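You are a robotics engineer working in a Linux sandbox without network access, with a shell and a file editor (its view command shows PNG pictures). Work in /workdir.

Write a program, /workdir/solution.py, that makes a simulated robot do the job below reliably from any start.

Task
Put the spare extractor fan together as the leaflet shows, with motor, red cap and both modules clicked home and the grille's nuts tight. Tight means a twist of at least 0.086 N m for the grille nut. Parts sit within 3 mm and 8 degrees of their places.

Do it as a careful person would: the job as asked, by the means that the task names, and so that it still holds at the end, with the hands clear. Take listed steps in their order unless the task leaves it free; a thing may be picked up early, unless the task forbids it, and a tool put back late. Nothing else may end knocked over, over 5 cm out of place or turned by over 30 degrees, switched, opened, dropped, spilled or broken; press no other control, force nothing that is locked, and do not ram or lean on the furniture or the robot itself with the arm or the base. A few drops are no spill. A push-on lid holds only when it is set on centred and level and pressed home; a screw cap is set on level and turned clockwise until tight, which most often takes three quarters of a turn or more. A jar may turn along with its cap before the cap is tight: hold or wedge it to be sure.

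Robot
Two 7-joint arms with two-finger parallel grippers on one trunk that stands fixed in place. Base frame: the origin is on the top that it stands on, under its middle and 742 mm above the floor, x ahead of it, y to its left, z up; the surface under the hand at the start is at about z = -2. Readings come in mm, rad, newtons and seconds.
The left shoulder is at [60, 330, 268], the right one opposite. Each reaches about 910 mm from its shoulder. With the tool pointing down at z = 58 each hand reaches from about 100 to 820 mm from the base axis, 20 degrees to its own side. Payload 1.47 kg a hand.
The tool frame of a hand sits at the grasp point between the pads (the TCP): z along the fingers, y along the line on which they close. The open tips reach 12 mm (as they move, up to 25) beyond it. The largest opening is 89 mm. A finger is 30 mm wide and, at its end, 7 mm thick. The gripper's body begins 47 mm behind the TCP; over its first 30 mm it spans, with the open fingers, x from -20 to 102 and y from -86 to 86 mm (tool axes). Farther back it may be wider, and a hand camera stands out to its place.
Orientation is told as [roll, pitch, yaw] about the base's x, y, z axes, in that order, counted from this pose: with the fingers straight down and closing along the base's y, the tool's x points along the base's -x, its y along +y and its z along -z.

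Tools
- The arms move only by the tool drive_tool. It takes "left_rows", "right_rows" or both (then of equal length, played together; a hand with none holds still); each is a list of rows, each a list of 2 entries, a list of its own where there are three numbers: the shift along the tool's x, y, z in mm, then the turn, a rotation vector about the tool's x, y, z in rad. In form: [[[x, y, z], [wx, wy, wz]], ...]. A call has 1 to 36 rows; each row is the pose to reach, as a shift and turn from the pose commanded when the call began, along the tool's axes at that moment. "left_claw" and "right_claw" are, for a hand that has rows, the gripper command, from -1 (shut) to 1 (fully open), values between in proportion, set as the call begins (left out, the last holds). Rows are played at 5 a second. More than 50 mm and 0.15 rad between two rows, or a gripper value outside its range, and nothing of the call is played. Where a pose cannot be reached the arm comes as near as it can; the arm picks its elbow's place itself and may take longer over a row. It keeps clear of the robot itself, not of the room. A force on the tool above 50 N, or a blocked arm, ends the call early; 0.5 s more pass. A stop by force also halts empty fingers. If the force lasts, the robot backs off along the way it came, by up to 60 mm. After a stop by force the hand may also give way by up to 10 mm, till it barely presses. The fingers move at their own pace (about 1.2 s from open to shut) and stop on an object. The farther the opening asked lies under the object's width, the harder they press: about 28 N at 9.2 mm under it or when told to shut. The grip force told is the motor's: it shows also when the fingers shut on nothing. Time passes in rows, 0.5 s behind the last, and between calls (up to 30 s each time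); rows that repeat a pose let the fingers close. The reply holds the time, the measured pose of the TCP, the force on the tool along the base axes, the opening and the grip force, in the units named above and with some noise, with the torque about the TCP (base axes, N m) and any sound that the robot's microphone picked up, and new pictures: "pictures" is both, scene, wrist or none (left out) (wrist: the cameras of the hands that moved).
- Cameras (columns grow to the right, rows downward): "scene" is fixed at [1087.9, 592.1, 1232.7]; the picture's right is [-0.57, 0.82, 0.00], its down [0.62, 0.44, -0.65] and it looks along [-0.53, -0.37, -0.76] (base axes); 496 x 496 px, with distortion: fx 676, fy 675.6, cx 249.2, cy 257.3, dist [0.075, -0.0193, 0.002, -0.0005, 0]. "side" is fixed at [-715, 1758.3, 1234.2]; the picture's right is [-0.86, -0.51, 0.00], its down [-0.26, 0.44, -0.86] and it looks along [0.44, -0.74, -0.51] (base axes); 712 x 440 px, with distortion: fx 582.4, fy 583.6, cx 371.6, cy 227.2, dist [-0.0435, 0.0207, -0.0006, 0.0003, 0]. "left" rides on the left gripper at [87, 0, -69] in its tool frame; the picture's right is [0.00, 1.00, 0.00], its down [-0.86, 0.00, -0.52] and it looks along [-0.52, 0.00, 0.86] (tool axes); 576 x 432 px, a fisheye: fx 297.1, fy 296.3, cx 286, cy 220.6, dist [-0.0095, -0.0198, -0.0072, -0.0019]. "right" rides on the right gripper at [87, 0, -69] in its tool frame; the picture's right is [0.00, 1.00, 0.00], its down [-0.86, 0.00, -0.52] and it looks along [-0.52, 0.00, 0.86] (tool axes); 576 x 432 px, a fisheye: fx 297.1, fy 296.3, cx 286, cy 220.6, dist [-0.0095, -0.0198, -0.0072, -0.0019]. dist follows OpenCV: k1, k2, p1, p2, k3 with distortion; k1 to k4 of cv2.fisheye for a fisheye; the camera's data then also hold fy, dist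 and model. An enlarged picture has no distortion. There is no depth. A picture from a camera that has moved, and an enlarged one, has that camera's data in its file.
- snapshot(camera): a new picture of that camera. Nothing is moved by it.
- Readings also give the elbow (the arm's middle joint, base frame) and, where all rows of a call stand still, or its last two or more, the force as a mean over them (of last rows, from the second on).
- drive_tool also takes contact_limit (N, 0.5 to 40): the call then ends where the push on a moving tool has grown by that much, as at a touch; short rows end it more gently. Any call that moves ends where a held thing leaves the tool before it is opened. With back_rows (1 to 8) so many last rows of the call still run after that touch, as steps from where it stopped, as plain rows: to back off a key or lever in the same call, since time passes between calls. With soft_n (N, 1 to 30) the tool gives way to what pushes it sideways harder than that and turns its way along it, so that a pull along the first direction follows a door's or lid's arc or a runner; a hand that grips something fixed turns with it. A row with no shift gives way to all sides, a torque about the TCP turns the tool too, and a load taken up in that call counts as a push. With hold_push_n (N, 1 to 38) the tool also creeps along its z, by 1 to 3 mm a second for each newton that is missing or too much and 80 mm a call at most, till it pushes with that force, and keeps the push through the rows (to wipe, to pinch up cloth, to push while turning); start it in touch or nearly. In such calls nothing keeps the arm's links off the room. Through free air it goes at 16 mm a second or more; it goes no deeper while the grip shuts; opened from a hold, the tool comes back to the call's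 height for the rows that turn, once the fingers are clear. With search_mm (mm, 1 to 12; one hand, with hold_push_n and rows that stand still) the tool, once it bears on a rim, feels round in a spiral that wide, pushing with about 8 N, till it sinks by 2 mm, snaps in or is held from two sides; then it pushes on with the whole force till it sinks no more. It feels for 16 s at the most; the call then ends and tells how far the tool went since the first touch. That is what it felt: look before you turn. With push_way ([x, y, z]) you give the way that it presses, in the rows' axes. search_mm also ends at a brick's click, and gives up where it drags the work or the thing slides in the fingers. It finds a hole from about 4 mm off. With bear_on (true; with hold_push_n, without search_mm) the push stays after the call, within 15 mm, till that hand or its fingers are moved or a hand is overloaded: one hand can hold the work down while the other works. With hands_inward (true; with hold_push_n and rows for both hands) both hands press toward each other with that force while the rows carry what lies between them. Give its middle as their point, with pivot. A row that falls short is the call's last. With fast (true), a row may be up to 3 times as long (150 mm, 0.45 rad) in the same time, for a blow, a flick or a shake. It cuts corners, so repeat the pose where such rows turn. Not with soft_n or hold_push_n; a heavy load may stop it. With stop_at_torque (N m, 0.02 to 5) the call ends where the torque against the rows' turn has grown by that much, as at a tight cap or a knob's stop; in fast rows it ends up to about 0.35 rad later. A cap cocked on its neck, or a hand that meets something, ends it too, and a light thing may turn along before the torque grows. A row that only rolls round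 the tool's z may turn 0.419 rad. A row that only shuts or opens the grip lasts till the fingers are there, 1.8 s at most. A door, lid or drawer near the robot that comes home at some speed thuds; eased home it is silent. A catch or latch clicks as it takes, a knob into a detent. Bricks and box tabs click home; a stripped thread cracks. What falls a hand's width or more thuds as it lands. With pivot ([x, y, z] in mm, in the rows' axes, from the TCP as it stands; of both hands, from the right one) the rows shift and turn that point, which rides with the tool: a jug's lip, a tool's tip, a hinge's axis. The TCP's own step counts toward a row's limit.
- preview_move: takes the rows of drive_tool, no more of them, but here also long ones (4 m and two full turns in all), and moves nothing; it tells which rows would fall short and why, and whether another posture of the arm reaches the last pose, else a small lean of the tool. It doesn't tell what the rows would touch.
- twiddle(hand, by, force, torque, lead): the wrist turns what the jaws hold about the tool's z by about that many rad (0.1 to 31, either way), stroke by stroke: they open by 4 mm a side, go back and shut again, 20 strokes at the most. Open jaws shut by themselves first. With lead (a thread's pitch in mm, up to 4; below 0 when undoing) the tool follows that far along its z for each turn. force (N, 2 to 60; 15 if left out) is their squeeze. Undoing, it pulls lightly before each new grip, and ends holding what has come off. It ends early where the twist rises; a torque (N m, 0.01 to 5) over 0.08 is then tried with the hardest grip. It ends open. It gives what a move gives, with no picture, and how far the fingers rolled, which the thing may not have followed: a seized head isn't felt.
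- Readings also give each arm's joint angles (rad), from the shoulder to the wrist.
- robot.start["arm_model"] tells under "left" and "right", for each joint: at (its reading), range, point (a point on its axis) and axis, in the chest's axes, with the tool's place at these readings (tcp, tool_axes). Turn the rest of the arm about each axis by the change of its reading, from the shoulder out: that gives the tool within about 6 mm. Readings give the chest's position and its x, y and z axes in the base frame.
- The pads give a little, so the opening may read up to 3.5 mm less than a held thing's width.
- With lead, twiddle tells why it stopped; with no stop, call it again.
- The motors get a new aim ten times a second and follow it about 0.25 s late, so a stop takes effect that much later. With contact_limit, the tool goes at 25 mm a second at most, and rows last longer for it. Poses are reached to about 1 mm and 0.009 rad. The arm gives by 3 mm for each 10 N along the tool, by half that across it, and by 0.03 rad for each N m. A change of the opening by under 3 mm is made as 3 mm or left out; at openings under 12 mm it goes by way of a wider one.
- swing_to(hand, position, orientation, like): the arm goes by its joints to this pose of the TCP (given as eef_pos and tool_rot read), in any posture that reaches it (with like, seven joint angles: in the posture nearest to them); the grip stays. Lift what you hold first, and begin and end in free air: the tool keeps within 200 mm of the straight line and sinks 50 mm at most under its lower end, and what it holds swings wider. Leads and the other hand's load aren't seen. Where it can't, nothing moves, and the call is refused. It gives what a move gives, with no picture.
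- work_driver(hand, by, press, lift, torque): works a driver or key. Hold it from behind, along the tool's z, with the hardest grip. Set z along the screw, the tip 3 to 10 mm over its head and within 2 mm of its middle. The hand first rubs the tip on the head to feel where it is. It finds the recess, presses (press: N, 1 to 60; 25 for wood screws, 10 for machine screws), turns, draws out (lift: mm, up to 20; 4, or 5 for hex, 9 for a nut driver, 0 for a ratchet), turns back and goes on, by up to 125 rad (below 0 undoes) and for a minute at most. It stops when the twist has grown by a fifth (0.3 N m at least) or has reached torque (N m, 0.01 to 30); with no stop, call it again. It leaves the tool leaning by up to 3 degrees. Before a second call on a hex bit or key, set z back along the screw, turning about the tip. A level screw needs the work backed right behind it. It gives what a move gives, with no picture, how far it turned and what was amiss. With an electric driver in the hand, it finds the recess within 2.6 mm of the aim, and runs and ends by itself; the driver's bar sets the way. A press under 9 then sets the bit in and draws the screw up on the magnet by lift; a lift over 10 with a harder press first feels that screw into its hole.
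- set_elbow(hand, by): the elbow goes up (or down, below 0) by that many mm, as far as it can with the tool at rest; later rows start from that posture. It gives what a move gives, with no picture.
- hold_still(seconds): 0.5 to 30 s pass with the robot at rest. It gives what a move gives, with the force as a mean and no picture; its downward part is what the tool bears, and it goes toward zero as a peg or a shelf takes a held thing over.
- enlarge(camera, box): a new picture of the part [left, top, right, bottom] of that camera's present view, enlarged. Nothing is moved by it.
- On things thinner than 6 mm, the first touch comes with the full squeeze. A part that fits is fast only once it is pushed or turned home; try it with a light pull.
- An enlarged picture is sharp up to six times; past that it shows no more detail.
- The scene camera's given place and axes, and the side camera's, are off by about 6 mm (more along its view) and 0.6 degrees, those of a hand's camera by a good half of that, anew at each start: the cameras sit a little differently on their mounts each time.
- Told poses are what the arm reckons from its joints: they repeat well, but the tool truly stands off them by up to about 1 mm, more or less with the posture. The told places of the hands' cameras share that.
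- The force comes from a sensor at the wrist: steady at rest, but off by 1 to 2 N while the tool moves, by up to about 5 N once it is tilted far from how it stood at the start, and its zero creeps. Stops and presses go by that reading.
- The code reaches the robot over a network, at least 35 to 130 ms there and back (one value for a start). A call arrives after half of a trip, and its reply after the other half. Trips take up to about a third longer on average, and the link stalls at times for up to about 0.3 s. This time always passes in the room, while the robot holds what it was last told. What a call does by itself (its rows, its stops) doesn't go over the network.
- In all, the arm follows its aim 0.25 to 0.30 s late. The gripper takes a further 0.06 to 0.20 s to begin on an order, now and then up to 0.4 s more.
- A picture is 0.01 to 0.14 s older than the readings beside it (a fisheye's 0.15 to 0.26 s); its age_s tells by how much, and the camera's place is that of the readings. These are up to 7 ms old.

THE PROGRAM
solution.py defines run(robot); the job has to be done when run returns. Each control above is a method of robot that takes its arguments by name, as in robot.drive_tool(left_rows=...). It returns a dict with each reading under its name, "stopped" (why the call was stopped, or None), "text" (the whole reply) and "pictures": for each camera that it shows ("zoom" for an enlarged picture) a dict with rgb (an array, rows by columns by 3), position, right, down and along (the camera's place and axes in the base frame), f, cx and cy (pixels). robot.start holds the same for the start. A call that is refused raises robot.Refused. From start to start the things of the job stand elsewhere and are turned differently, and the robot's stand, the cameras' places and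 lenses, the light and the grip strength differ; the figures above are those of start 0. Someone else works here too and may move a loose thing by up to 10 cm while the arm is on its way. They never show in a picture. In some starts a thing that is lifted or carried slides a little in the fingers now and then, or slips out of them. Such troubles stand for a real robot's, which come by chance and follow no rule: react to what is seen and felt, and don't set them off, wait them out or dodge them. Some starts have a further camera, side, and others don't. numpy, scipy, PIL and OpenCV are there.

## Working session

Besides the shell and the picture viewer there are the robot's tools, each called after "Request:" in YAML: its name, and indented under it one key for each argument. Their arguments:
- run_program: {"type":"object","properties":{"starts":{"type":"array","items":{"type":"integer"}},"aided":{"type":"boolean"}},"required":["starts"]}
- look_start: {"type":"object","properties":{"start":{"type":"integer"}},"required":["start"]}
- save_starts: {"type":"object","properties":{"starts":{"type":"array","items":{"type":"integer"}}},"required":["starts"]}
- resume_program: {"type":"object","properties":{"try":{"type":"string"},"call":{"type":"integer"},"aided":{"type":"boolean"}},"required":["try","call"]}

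Start 0 reads:
time: 0.0
left_eef_pos: [419.6, 195.1, 268.0]
left_tool_rot: [0.0, 0.0, 0.0]
left_wrist_force: [-0.1, 0.0, 0.0]
left_wrist_torque: [0.0, -0.01, 0.0]
left_width: 89.0
left_grasp_force: 0.1
left_joint angles: [1.265, -0.456, -0.771, 2.229, -0.326, 1.267, -2.494]
left_elbow: [66.0, 431.8, 548.0]
right_eef_pos: [436.8, -154.0, 291.9]
right_tool_rot: [0.0, -0.002, -0.002]
right_wrist_force: [0.0, 0.0, 0.0]
right_wrist_torque: [-0.01, 0.0, 0.0]
right_width: 89.0
right_grasp_force: 0.0
right_joint angles: [1.154, -0.271, -0.639, 2.079, -0.168, 1.285, -2.559]
right_elbow: [73.0, -377.0, 562.0]
chest position: [-0.0, -0.1, 268.1]
chest axes: [[1.0, -0.0002, 0.0], [0.0002, 1.0, 0.0], [0.0, 0.0, 1.0]]
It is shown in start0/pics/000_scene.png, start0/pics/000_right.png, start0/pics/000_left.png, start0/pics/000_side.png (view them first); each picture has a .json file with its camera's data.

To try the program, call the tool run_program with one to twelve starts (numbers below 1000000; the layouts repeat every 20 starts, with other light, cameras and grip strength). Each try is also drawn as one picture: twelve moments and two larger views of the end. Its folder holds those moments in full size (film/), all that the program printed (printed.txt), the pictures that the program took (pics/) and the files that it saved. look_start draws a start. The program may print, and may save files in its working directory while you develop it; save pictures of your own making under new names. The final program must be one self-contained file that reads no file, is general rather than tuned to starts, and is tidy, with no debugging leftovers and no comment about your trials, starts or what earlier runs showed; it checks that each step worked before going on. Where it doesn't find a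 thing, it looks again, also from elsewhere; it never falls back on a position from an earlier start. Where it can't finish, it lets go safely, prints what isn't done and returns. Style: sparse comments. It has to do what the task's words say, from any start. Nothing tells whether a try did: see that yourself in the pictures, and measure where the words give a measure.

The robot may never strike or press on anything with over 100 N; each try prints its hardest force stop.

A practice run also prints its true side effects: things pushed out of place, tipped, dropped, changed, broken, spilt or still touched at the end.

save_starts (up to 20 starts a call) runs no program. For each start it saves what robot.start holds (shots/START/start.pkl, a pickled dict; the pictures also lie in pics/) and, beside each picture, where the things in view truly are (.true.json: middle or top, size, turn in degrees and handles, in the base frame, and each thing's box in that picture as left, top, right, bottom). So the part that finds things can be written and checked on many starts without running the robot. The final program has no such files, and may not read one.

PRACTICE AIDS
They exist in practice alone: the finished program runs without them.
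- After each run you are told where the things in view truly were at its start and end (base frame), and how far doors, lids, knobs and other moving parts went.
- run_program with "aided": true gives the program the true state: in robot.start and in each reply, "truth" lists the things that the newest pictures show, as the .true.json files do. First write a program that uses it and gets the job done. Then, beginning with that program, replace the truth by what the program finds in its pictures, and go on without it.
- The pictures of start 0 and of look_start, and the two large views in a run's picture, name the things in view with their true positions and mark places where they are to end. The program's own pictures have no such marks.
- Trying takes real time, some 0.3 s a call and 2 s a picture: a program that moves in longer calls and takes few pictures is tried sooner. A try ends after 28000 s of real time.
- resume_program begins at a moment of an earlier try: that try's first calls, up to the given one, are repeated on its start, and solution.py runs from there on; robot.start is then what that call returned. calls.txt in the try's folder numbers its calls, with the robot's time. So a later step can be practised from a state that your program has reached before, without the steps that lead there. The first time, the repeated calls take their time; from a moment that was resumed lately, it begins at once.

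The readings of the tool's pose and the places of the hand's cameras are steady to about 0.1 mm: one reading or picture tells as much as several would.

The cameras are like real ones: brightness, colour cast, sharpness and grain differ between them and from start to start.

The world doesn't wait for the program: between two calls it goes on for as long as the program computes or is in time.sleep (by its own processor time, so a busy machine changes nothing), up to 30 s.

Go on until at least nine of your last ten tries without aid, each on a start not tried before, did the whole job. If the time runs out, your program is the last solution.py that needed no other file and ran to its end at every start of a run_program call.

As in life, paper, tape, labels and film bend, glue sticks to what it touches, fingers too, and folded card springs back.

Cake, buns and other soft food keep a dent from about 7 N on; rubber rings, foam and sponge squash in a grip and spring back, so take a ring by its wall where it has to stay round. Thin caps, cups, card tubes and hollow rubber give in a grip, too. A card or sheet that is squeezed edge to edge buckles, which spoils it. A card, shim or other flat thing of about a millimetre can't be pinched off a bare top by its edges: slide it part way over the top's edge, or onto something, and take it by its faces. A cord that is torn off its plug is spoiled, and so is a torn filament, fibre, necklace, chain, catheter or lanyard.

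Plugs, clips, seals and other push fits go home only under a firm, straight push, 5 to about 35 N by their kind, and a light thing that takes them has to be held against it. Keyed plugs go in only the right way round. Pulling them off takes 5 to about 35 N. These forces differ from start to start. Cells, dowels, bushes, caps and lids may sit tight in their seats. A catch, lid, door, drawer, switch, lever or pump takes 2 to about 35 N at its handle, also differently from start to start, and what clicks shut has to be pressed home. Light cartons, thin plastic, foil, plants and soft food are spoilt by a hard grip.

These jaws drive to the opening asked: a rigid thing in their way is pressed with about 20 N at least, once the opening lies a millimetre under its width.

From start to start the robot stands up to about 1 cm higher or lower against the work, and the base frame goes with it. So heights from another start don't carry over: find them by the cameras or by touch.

```bash
cd /workdir; ls -laR . | head -50; cat start0/pics/*.json; nproc; free -g; python3 -c "import cv2, scipy, numpy; print(cv2.__version__, scipy.__version__, numpy.__version__)"
```

```text
.:
total 16
drwxr-xr-x  4 agent agent 4096 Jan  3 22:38 .
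drwxr-xr-x 22 root  root  4096 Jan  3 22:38 ..
drwxr-xr-x  2 agent agent 4096 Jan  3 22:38 pics
drwxr-xr-x  3 agent agent 4096 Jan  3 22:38 start0

./pics:
total 8
drwxr-xr-x 2 agent agent 4096 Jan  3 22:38 .
drwxr-xr-x 4 agent agent 4096 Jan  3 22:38 ..

./start0:
total 12
drwxr-xr-x 3 agent agent 4096 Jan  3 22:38 .
drwxr-xr-x 4 agent agent 4096 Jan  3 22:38 ..
drwxr-xr-x 2 agent agent 4096 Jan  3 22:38 pics

./start0/pics:
total 1652
drwxr-xr-x 2 agent agent   4096 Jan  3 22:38 .
drwxr-xr-x 3 agent agent   4096 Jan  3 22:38 ..
-rw-r--r-- 1 agent agent    272 Jan  1  1970 000_left.json
-rw-r--r-- 1 agent agent 409975 Jan  1  1970 000_left.png
-rw-r--r-- 1 agent agent    273 Jan  1  1970 000_right.json
-rw-r--r-- 1 agent agent 371523 Jan  1  1970 000_right.png
-rw-r--r-- 1 agent agent    272 Jan  1  1970 000_scene.json
-rw-r--r-- 1 agent agent 365531 Jan  1  1970 000_scene.png
-rw-r--r-- 1 agent agent    278 Jan  1  1970 000_side.json
-rw-r--r-- 1 agent agent 511560 Jan  1  1970 000_side.png
{"position": [334.1, 194.9, 337.9], "right": [-0.0009, 1.0, -0.0003], "down": [0.8551, 0.0008, 0.5184], "along": [0.5184, 0.0002, -0.8551], "f": 297.1, "cx": 286.0, "cy": 220.6, "fy": 296.3, "dist": [-0.0095, -0.0198, -0.0072, -0.0019], "model": "fisheye", "age_s": 0.234}{"position": [349.9, -154.2, 361.3], "right": [0.0001, 1.0, -0.0008], "down": [0.8544, 0.0003, 0.5198], "along": [0.5198, -0.0008, -0.8544], "f": 297.1, "cx": 286.0, "cy": 220.6, "fy": 296.3, "dist": [-0.0095, -0.0198, -0.0072, -0.0019], "model": "fisheye", "age_s": 0.181}{"position": [1087.9, 592.1, 1232.7], "right": [-0.5723, 0.82, 0.0], "down": [0.6242, 0.4357, -0.6485], "along": [-0.5318, -0.3711, -0.7613], "f": 676.0, "cx": 249.2, "cy": 257.3, "fy": 675.6, "dist": [0.075, -0.0193, 0.002, -0.0005, 0], "model": "radial",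 "age_s": 0.081}{"position": [-715.0, 1758.3, 1234.2], "right": [-0.8601, -0.5101, 0.0], "down": [-0.2601, 0.4385, -0.8603], "along": [0.4388, -0.7399, -0.5098], "f": 582.4, "cx": 371.6, "cy": 227.2, "fy": 583.6, "dist": [-0.0435, 0.0207, -0.0006, 0.0003, 0], "model": "radial", "age_s": 0.105}2
               total        used        free      shared  buff/cache   available
Mem:               3           0           3           0           0           3
Swap:              0           0           0
4.12.0 1.16.1 2.3.5
```

View /workdir/start0/pics/000_scene.png

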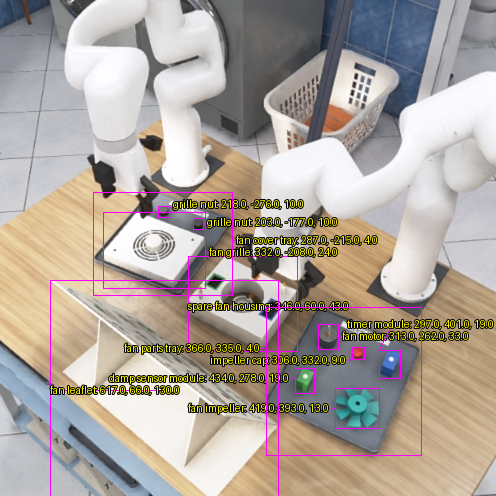

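View /workdir/start0/pics/000_right.png

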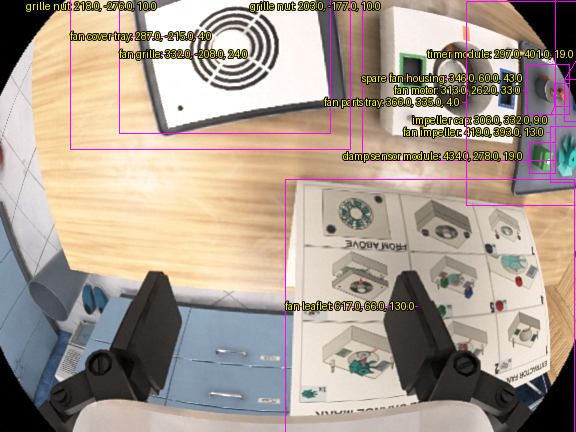

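View /workdir/start0/pics/000_left.png

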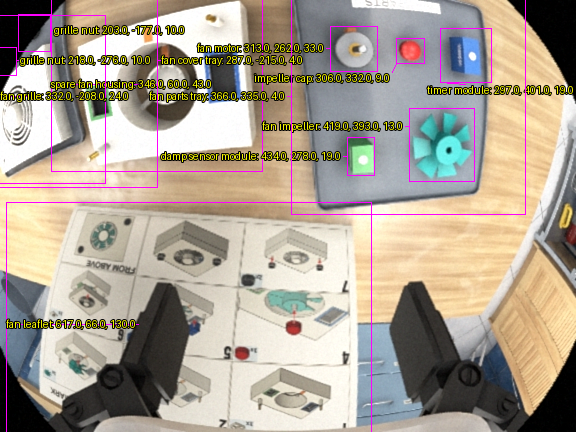

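View /workdir/start0/pics/000_side.png

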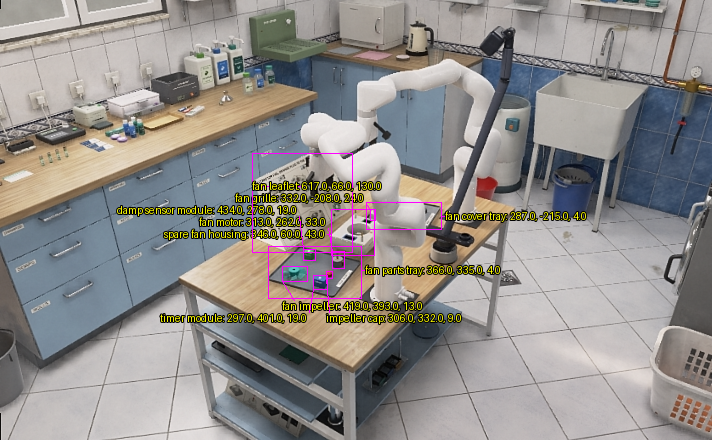

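Request:
save_starts:
  starts: [0,1,2,3,4,5,6,7,8,9,10,11,12,13,14,15,16,17,18,19]

```text
shots/0: start.pkl, pics/000_scene.true.json, pics/000_right.true.json, pics/000_left.true.json, pics/000_side.true.json
shots/1: start.pkl, pics/000_scene.true.json, pics/000_right.true.json, pics/000_left.true.json, pics/000_side.true.json
shots/2: start.pkl, pics/000_scene.true.json, pics/000_right.true.json, pics/000_left.true.json, pics/000_side.true.json
shots/3: start.pkl, pics/000_scene.true.json, pics/000_right.true.json, pics/000_left.true.json, pics/000_side.true.json
shots/4: start.pkl, pics/000_scene.true.json, pics/000_right.true.json, pics/000_left.true.json, pics/000_side.true.json
shots/5: start.pkl, pics/000_scene.true.json, pics/000_right.true.json, pics/000_left.true.json, pics/000_side.true.json
shots/6: start.pkl, pics/000_scene.true.json, pics/000_right.true.json, pics/000_left.true.json, pics/000_side.true.json
shots/7: start.pkl, pics/000_scene.true.json, pics/000_right.true.json, pics/000_left.true.json, pics/000_side.true.json
shots/8: start.pkl, pics/000_scene.true.json, pics/000_right.true.json, pics/000_left.true.json, pics/000_side.true.json
shots/9: start.pkl, pics/000_scene.true.json, pics/000_right.true.json, pics/000_left.true.json, pics/000_side.true.json
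shots/10: start.pkl, pics/000_scene.true.json, pics/000_right.true.json, pics/000_left.true.json, pics/000_side.true.json
shots/11: start.pkl, pics/000_scene.true.json, pics/000_right.true.json, pics/000_left.true.json, pics/000_side.true.json
shots/12: start.pkl, pics/000_scene.true.json, pics/000_right.true.json, pics/000_left.true.json, pics/000_side.true.json
shots/13: start.pkl, pics/000_scene.true.json, pics/000_right.true.json, pics/000_left.true.json, pics/000_side.true.json
shots/14: start.pkl, pics/000_scene.true.json, pics/000_right.true.json, pics/000_left.true.json, pics/000_side.true.json
shots/15: start.pkl, pics/000_scene.true.json, pics/000_right.true.json, pics/000_left.true.json, pics/000_side.true.json
shots/16: start.pkl, pics/000_scene.true.json, pics/000_right.true.json, pics/000_left.true.json, pics/000_side.true.json
shots/17: start.pkl, pics/000_scene.true.json, pics/000_right.true.json, pics/000_left.true.json, pics/000_side.true.json
shots/18: start.pkl, pics/000_scene.true.json, pics/000_right.true.json, pics/000_left.true.json, pics/000_side.true.json
shots/19: start.pkl, pics/000_scene.true.json, pics/000_right.true.json, pics/000_left.true.json, pics/000_side.true.json
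```

```bash
cd /workdir; ls -R shots/0 shots/1; cat shots/0/pics/000_scene.true.json; echo; python3 -c "
import pickle
d=pickle.load(open('shots/0/start.pkl','rb'))
for k,v in d.items():
    if k=='pictures':
        for c,p in v.items(): print(c,{a:(b.shape if a=='rgb' else b) for a,b in p.items()})
    else: print(k,v)
"
```

```text
shots/0:
pics
start.pkl

shots/0/pics:
000_left.json
000_left.png
000_left.true.json
000_right.json
000_right.png
000_right.true.json
000_scene.json
000_scene.png
000_scene.true.json
000_side.json
000_side.png
000_side.true.json

shots/1:
pics
start.pkl

shots/1/pics:
000_left.json
000_left.png
000_left.true.json
000_right.json
000_right.png
000_right.true.json
000_scene.json
000_scene.png
000_scene.true.json
000_side.json
000_side.png
000_side.true.json
{"time_s": 0.0, "things": [{"name": "spare fan housing", "centre": [346.0, 60.0, 43.0], "size": [190.0, 150.0, 90.0], "yaw": -87.0, "tilt": 0, "foot_top_z": [-2.0, 88.0], "box": [188, 256, 297, 351]}, {"name": "fan impeller", "centre": [419.0, 393.0, 13.0], "size": [87.0, 90.0, 22.0], "yaw": -83.0, "tilt": 0, "foot_top_z": [2.0, 24.0], "box": [335, 388, 379, 428]}, {"name": "fan grille", "centre": [332.0, -208.0, 24.0], "size": [190.0, 150.0, 44.0], "yaw": -81.0, "tilt": 0, "foot_top_z": [2.0, 46.0], "box": [103, 212, 205, 288]}, {"name": "fan motor", "centre": [313.0, 262.0, 33.0], "size": [40.0, 44.0, 62.0], "yaw": -83.0, "tilt": 0, "foot_top_z": [2.0, 64.0], "box": [318, 324, 338, 349]}, {"name": "impeller cap", "centre": [306.0, 332.0, 9.0], "size": [24.0, 24.0, 16.0], "yaw": -83.0, "tilt": 0, "foot_top_z": [2.0, 17.0], "box": [352, 347, 364, 359]}, {"name": "timer module", "centre": [297.0, 401.0, 19.0], "size": [24.0, 44.0, 34.0], "yaw": -83.0, "tilt": 0, "foot_top_z": [2.0, 36.0],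 "box": [379, 350, 400, 378]}, {"name": "damp sensor module", "centre": [434.0, 278.0, 19.0], "size": [24.0, 32.0, 34.0], "yaw": -83.0, "tilt": 0, "foot_top_z": [2.0, 36.0], "box": [295, 368, 314, 393]}, {"name": "grille nut", "centre": [203.0, -177.0, 10.0], "size": [26.0, 26.0, 16.0], "yaw": -81.0, "tilt": 0, "foot_top_z": [2.0, 18.0], "box": [193, 218, 203, 229]}, {"name": "grille nut", "centre": [218.0, -276.0, 10.0], "size": [26.0, 26.0, 16.0], "yaw": -81.0, "tilt": 0, "foot_top_z": [2.0, 18.0], "box": [158, 206, 169, 217]}, {"name": "fan leaflet", "centre": [617.0, 66.0, 130.0], "size": [420.0, 193.0, 265.0], "yaw": -95.0, "tilt": 0, "foot_top_z": [-2.0, 263.0], "box": [50, 280, 278, 503]}, {"name": "fan parts tray", "centre": [366.0, 335.0, 4.0], "size": [240.0, 270.0, 12.0], "yaw": -83.0, "tilt": 0, "foot_top_z": [-2.0, 10.0], "box": [266, 307, 421, 455]}, {"name": "fan cover tray", "centre": [287.0, -215.0, 4.0], "size": [240.0, 270.0, 12.0], "yaw": -81.0, "tilt": 0, "foot_top_z": [-2.0, 10.0], "box": [93, 192, 232, 295]}]}
stopped None
text time: 0.0
left_eef_pos: [419.6, 195.1, 268.0]
left_tool_rot: [0.0, 0.0, 0.0]
left_wrist_force: [-0.1, 0.0, 0.0]
left_wrist_torque: [0.0, -0.01, 0.0]
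left_width: 89.0
left_grasp_force: 0.1
left_joint angles: [1.265, -0.456, -0.771, 2.229, -0.326, 1.267, -2.494]
left_elbow: [66.0, 431.8, 548.0]
right_eef_pos: [436.8, -154.0, 291.9]
right_tool_rot: [0.0, -0.002, -0.002]
right_wrist_force: [0.0, 0.0, 0.0]
right_wrist_torque: [-0.01, 0.0, 0.0]
right_width: 89.0
right_grasp_force: 0.0
right_joint angles: [1.154, -0.271, -0.639, 2.079, -0.168, 1.285, -2.559]
right_elbow: [73.0, -377.0, 562.0]
chest position: [-0.0, -0.1, 268.1]
chest axes: [[1.0, -0.0002, 0.0], [0.0002, 1.0, 0.0], [0.0, 0.0, 1.0]]
time 0.0
left_eef_pos [419.6, 195.1, 268.0]
left_tool_rot [0.0, 0.0, 0.0]
left_wrist_force [-0.1, 0.0, 0.0]
left_wrist_torque [0.0, -0.01, 0.0]
left_width 89.0
left_grasp_force 0.1
left_joint angles [1.265, -0.456, -0.771, 2.229, -0.326, 1.267, -2.494]
left_elbow [66.0, 431.8, 548.0]
right_eef_pos [436.8, -154.0, 291.9]
right_tool_rot [0.0, -0.002, -0.002]
right_wrist_force [0.0, 0.0, 0.0]
right_wrist_torque [-0.01, 0.0, 0.0]
right_width 89.0
right_grasp_force 0.0
right_joint angles [1.154, -0.271, -0.639, 2.079, -0.168, 1.285, -2.559]
right_elbow [73.0, -377.0, 562.0]
chest position [-0.0, -0.1, 268.1]
chest axes [[1.0, -0.0002, 0.0], [0.0002, 1.0, 0.0], [0.0, 0.0, 1.0]]
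scene {'position': array([1087.9,  592.1, 1232.7]), 'right': array([-0.5723,  0.82  ,  0.    ]), 'down': array([ 0.6242,  0.4357, -0.6485]), 'along': array([-0.5318, -0.3711, -0.7613]), 'f': 676.0, 'cx': 249.2, 'cy': 257.3, 'fy': 675.6, 'dist': array([ 0.075 , -0.0193,  0.002 , -0.0005,  0.    ]), 'model': 'radial', 'age_s': 0.081, 'rgb': (496, 496, 3)}
right {'position': array([ 349.9, -154.2,  361.3]), 'right': array([ 1.e-04,  1.e+00, -8.e-04]), 'down': array([8.544e-01, 3.000e-04, 5.198e-01]), 'along': array([ 5.198e-01, -8.000e-04, -8.544e-01]), 'f': 297.1, 'cx': 286.0, 'cy': 220.6, 'fy': 296.3, 'dist': array([-0.0095, -0.0198, -0.0072, -0.0019]), 'model': 'fisheye', 'age_s': 0.181, 'rgb': (432, 576, 3)}
left {'position': array([334.1, 194.9, 337.9]), 'right': array([-9.e-04,  1.e+00, -3.e-04]), 'down': array([8.551e-01, 8.000e-04, 5.184e-01]), 'along': array([ 5.184e-01,  2.000e-04, -8.551e-01]), 'f': 297.1, 'cx': 286.0, 'cy': 220.6, 'fy': 296.3, 'dist': array([-0.0095, -0.0198, -0.0072, -0.0019]), 'model': 'fisheye', 'age_s': 0.234, 'rgb': (432, 576, 3)}
side {'position': array([-715. , 1758.3, 1234.2]), 'right': array([-0.8601, -0.5101,  0.    ]), 'down': array([-0.2601,  0.4385, -0.8603]), 'along': array([ 0.4388, -0.7399, -0.5098]), 'f': 582.4, 'cx': 371.6, 'cy': 227.2, 'fy': 583.6, 'dist': array([-0.0435,  0.0207, -0.0006,  0.0003,  0.    ]), 'model': 'radial', 'age_s': 0.105, 'rgb': (440, 712, 3)}
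arm_model {'left': {'at': [1.26449, -0.45571, -0.77126, 2.22931, -0.32707, 1.26641, -2.49338], 'range': [[-3.05433, 3.05433], [-2.02458, 2.05949], [-3.05433, 3.05433], [-0.05236, 3.15905], [-3.05433, 3.05433], [-1.65806, 3.10669], [-3.05433, 3.05433]], 'point': [[60.0, 330.0, 0.0], [60.0, 330.0, 0.0], [21.1, 452.9, 263.1], [66.2, 431.7, 279.7], [359.2, 241.0, 247.0], [359.2, 241.0, 247.0], [419.8, 195.1, 149.9]], 'axis': [[0.0, 0.0, -1.0], [0.9535, 0.3015, 0.0], [0.1327, -0.4196, -0.898], [0.4949, 0.813, -0.3067], [-0.7603, 0.5761, 0.3], [0.6038, 0.7971, -0.0003], [0.0004, 0.0001, 1.0]], 'slides': [False, False, False, False, False, False, False], 'tcp': [419.7, 195.1, 0.1], 'tool_axes': [[-1.0, 0.0, 0.0004], [0.0, 1.0, -0.0001], [-0.0004, -0.0001, -1.0]]}, 'right': {'at': [1.15401, -0.2707, -0.63809, 2.07904, -0.1679, 1.28491, -2.55883], 'range': [[-3.05433, 3.05433], [-2.02458, 2.05949], [-3.05433, 3.05433], [-0.05236, 3.15905], [-3.05433, 3.05433], [-1.65806, 3.10669], [-3.05433, 3.05433]], 'point': [[60.0, -330.0, 0.0], [60.0, -330.0, 0.0], [28.3, -401.6, 282.4], [73.3, -377.1, 293.6], [373.1, -195.7, 270.6], [373.1, -195.7, 270.6], [436.7, -154.0, 173.7]], 'axis': [[0.0, 0.0, 1.0], [-0.9144, 0.4048, 0.0], [-0.1082, -0.2445, 0.9636], [-0.5022, 0.85, 0.1592], [0.8022, 0.5267, -0.2813], [-0.5491, 0.8357, -0.0011], [0.0013, -0.0005, -1.0]], 'slides': [False, False, False, False, False, False, False], 'tcp': [436.9, -154.1, 23.9], 'tool_axes': [[-1.0, 0.0014, -0.0013], [0.0014, 1.0, -0.0005], [0.0013, -0.0005, -1.0]]}}
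```

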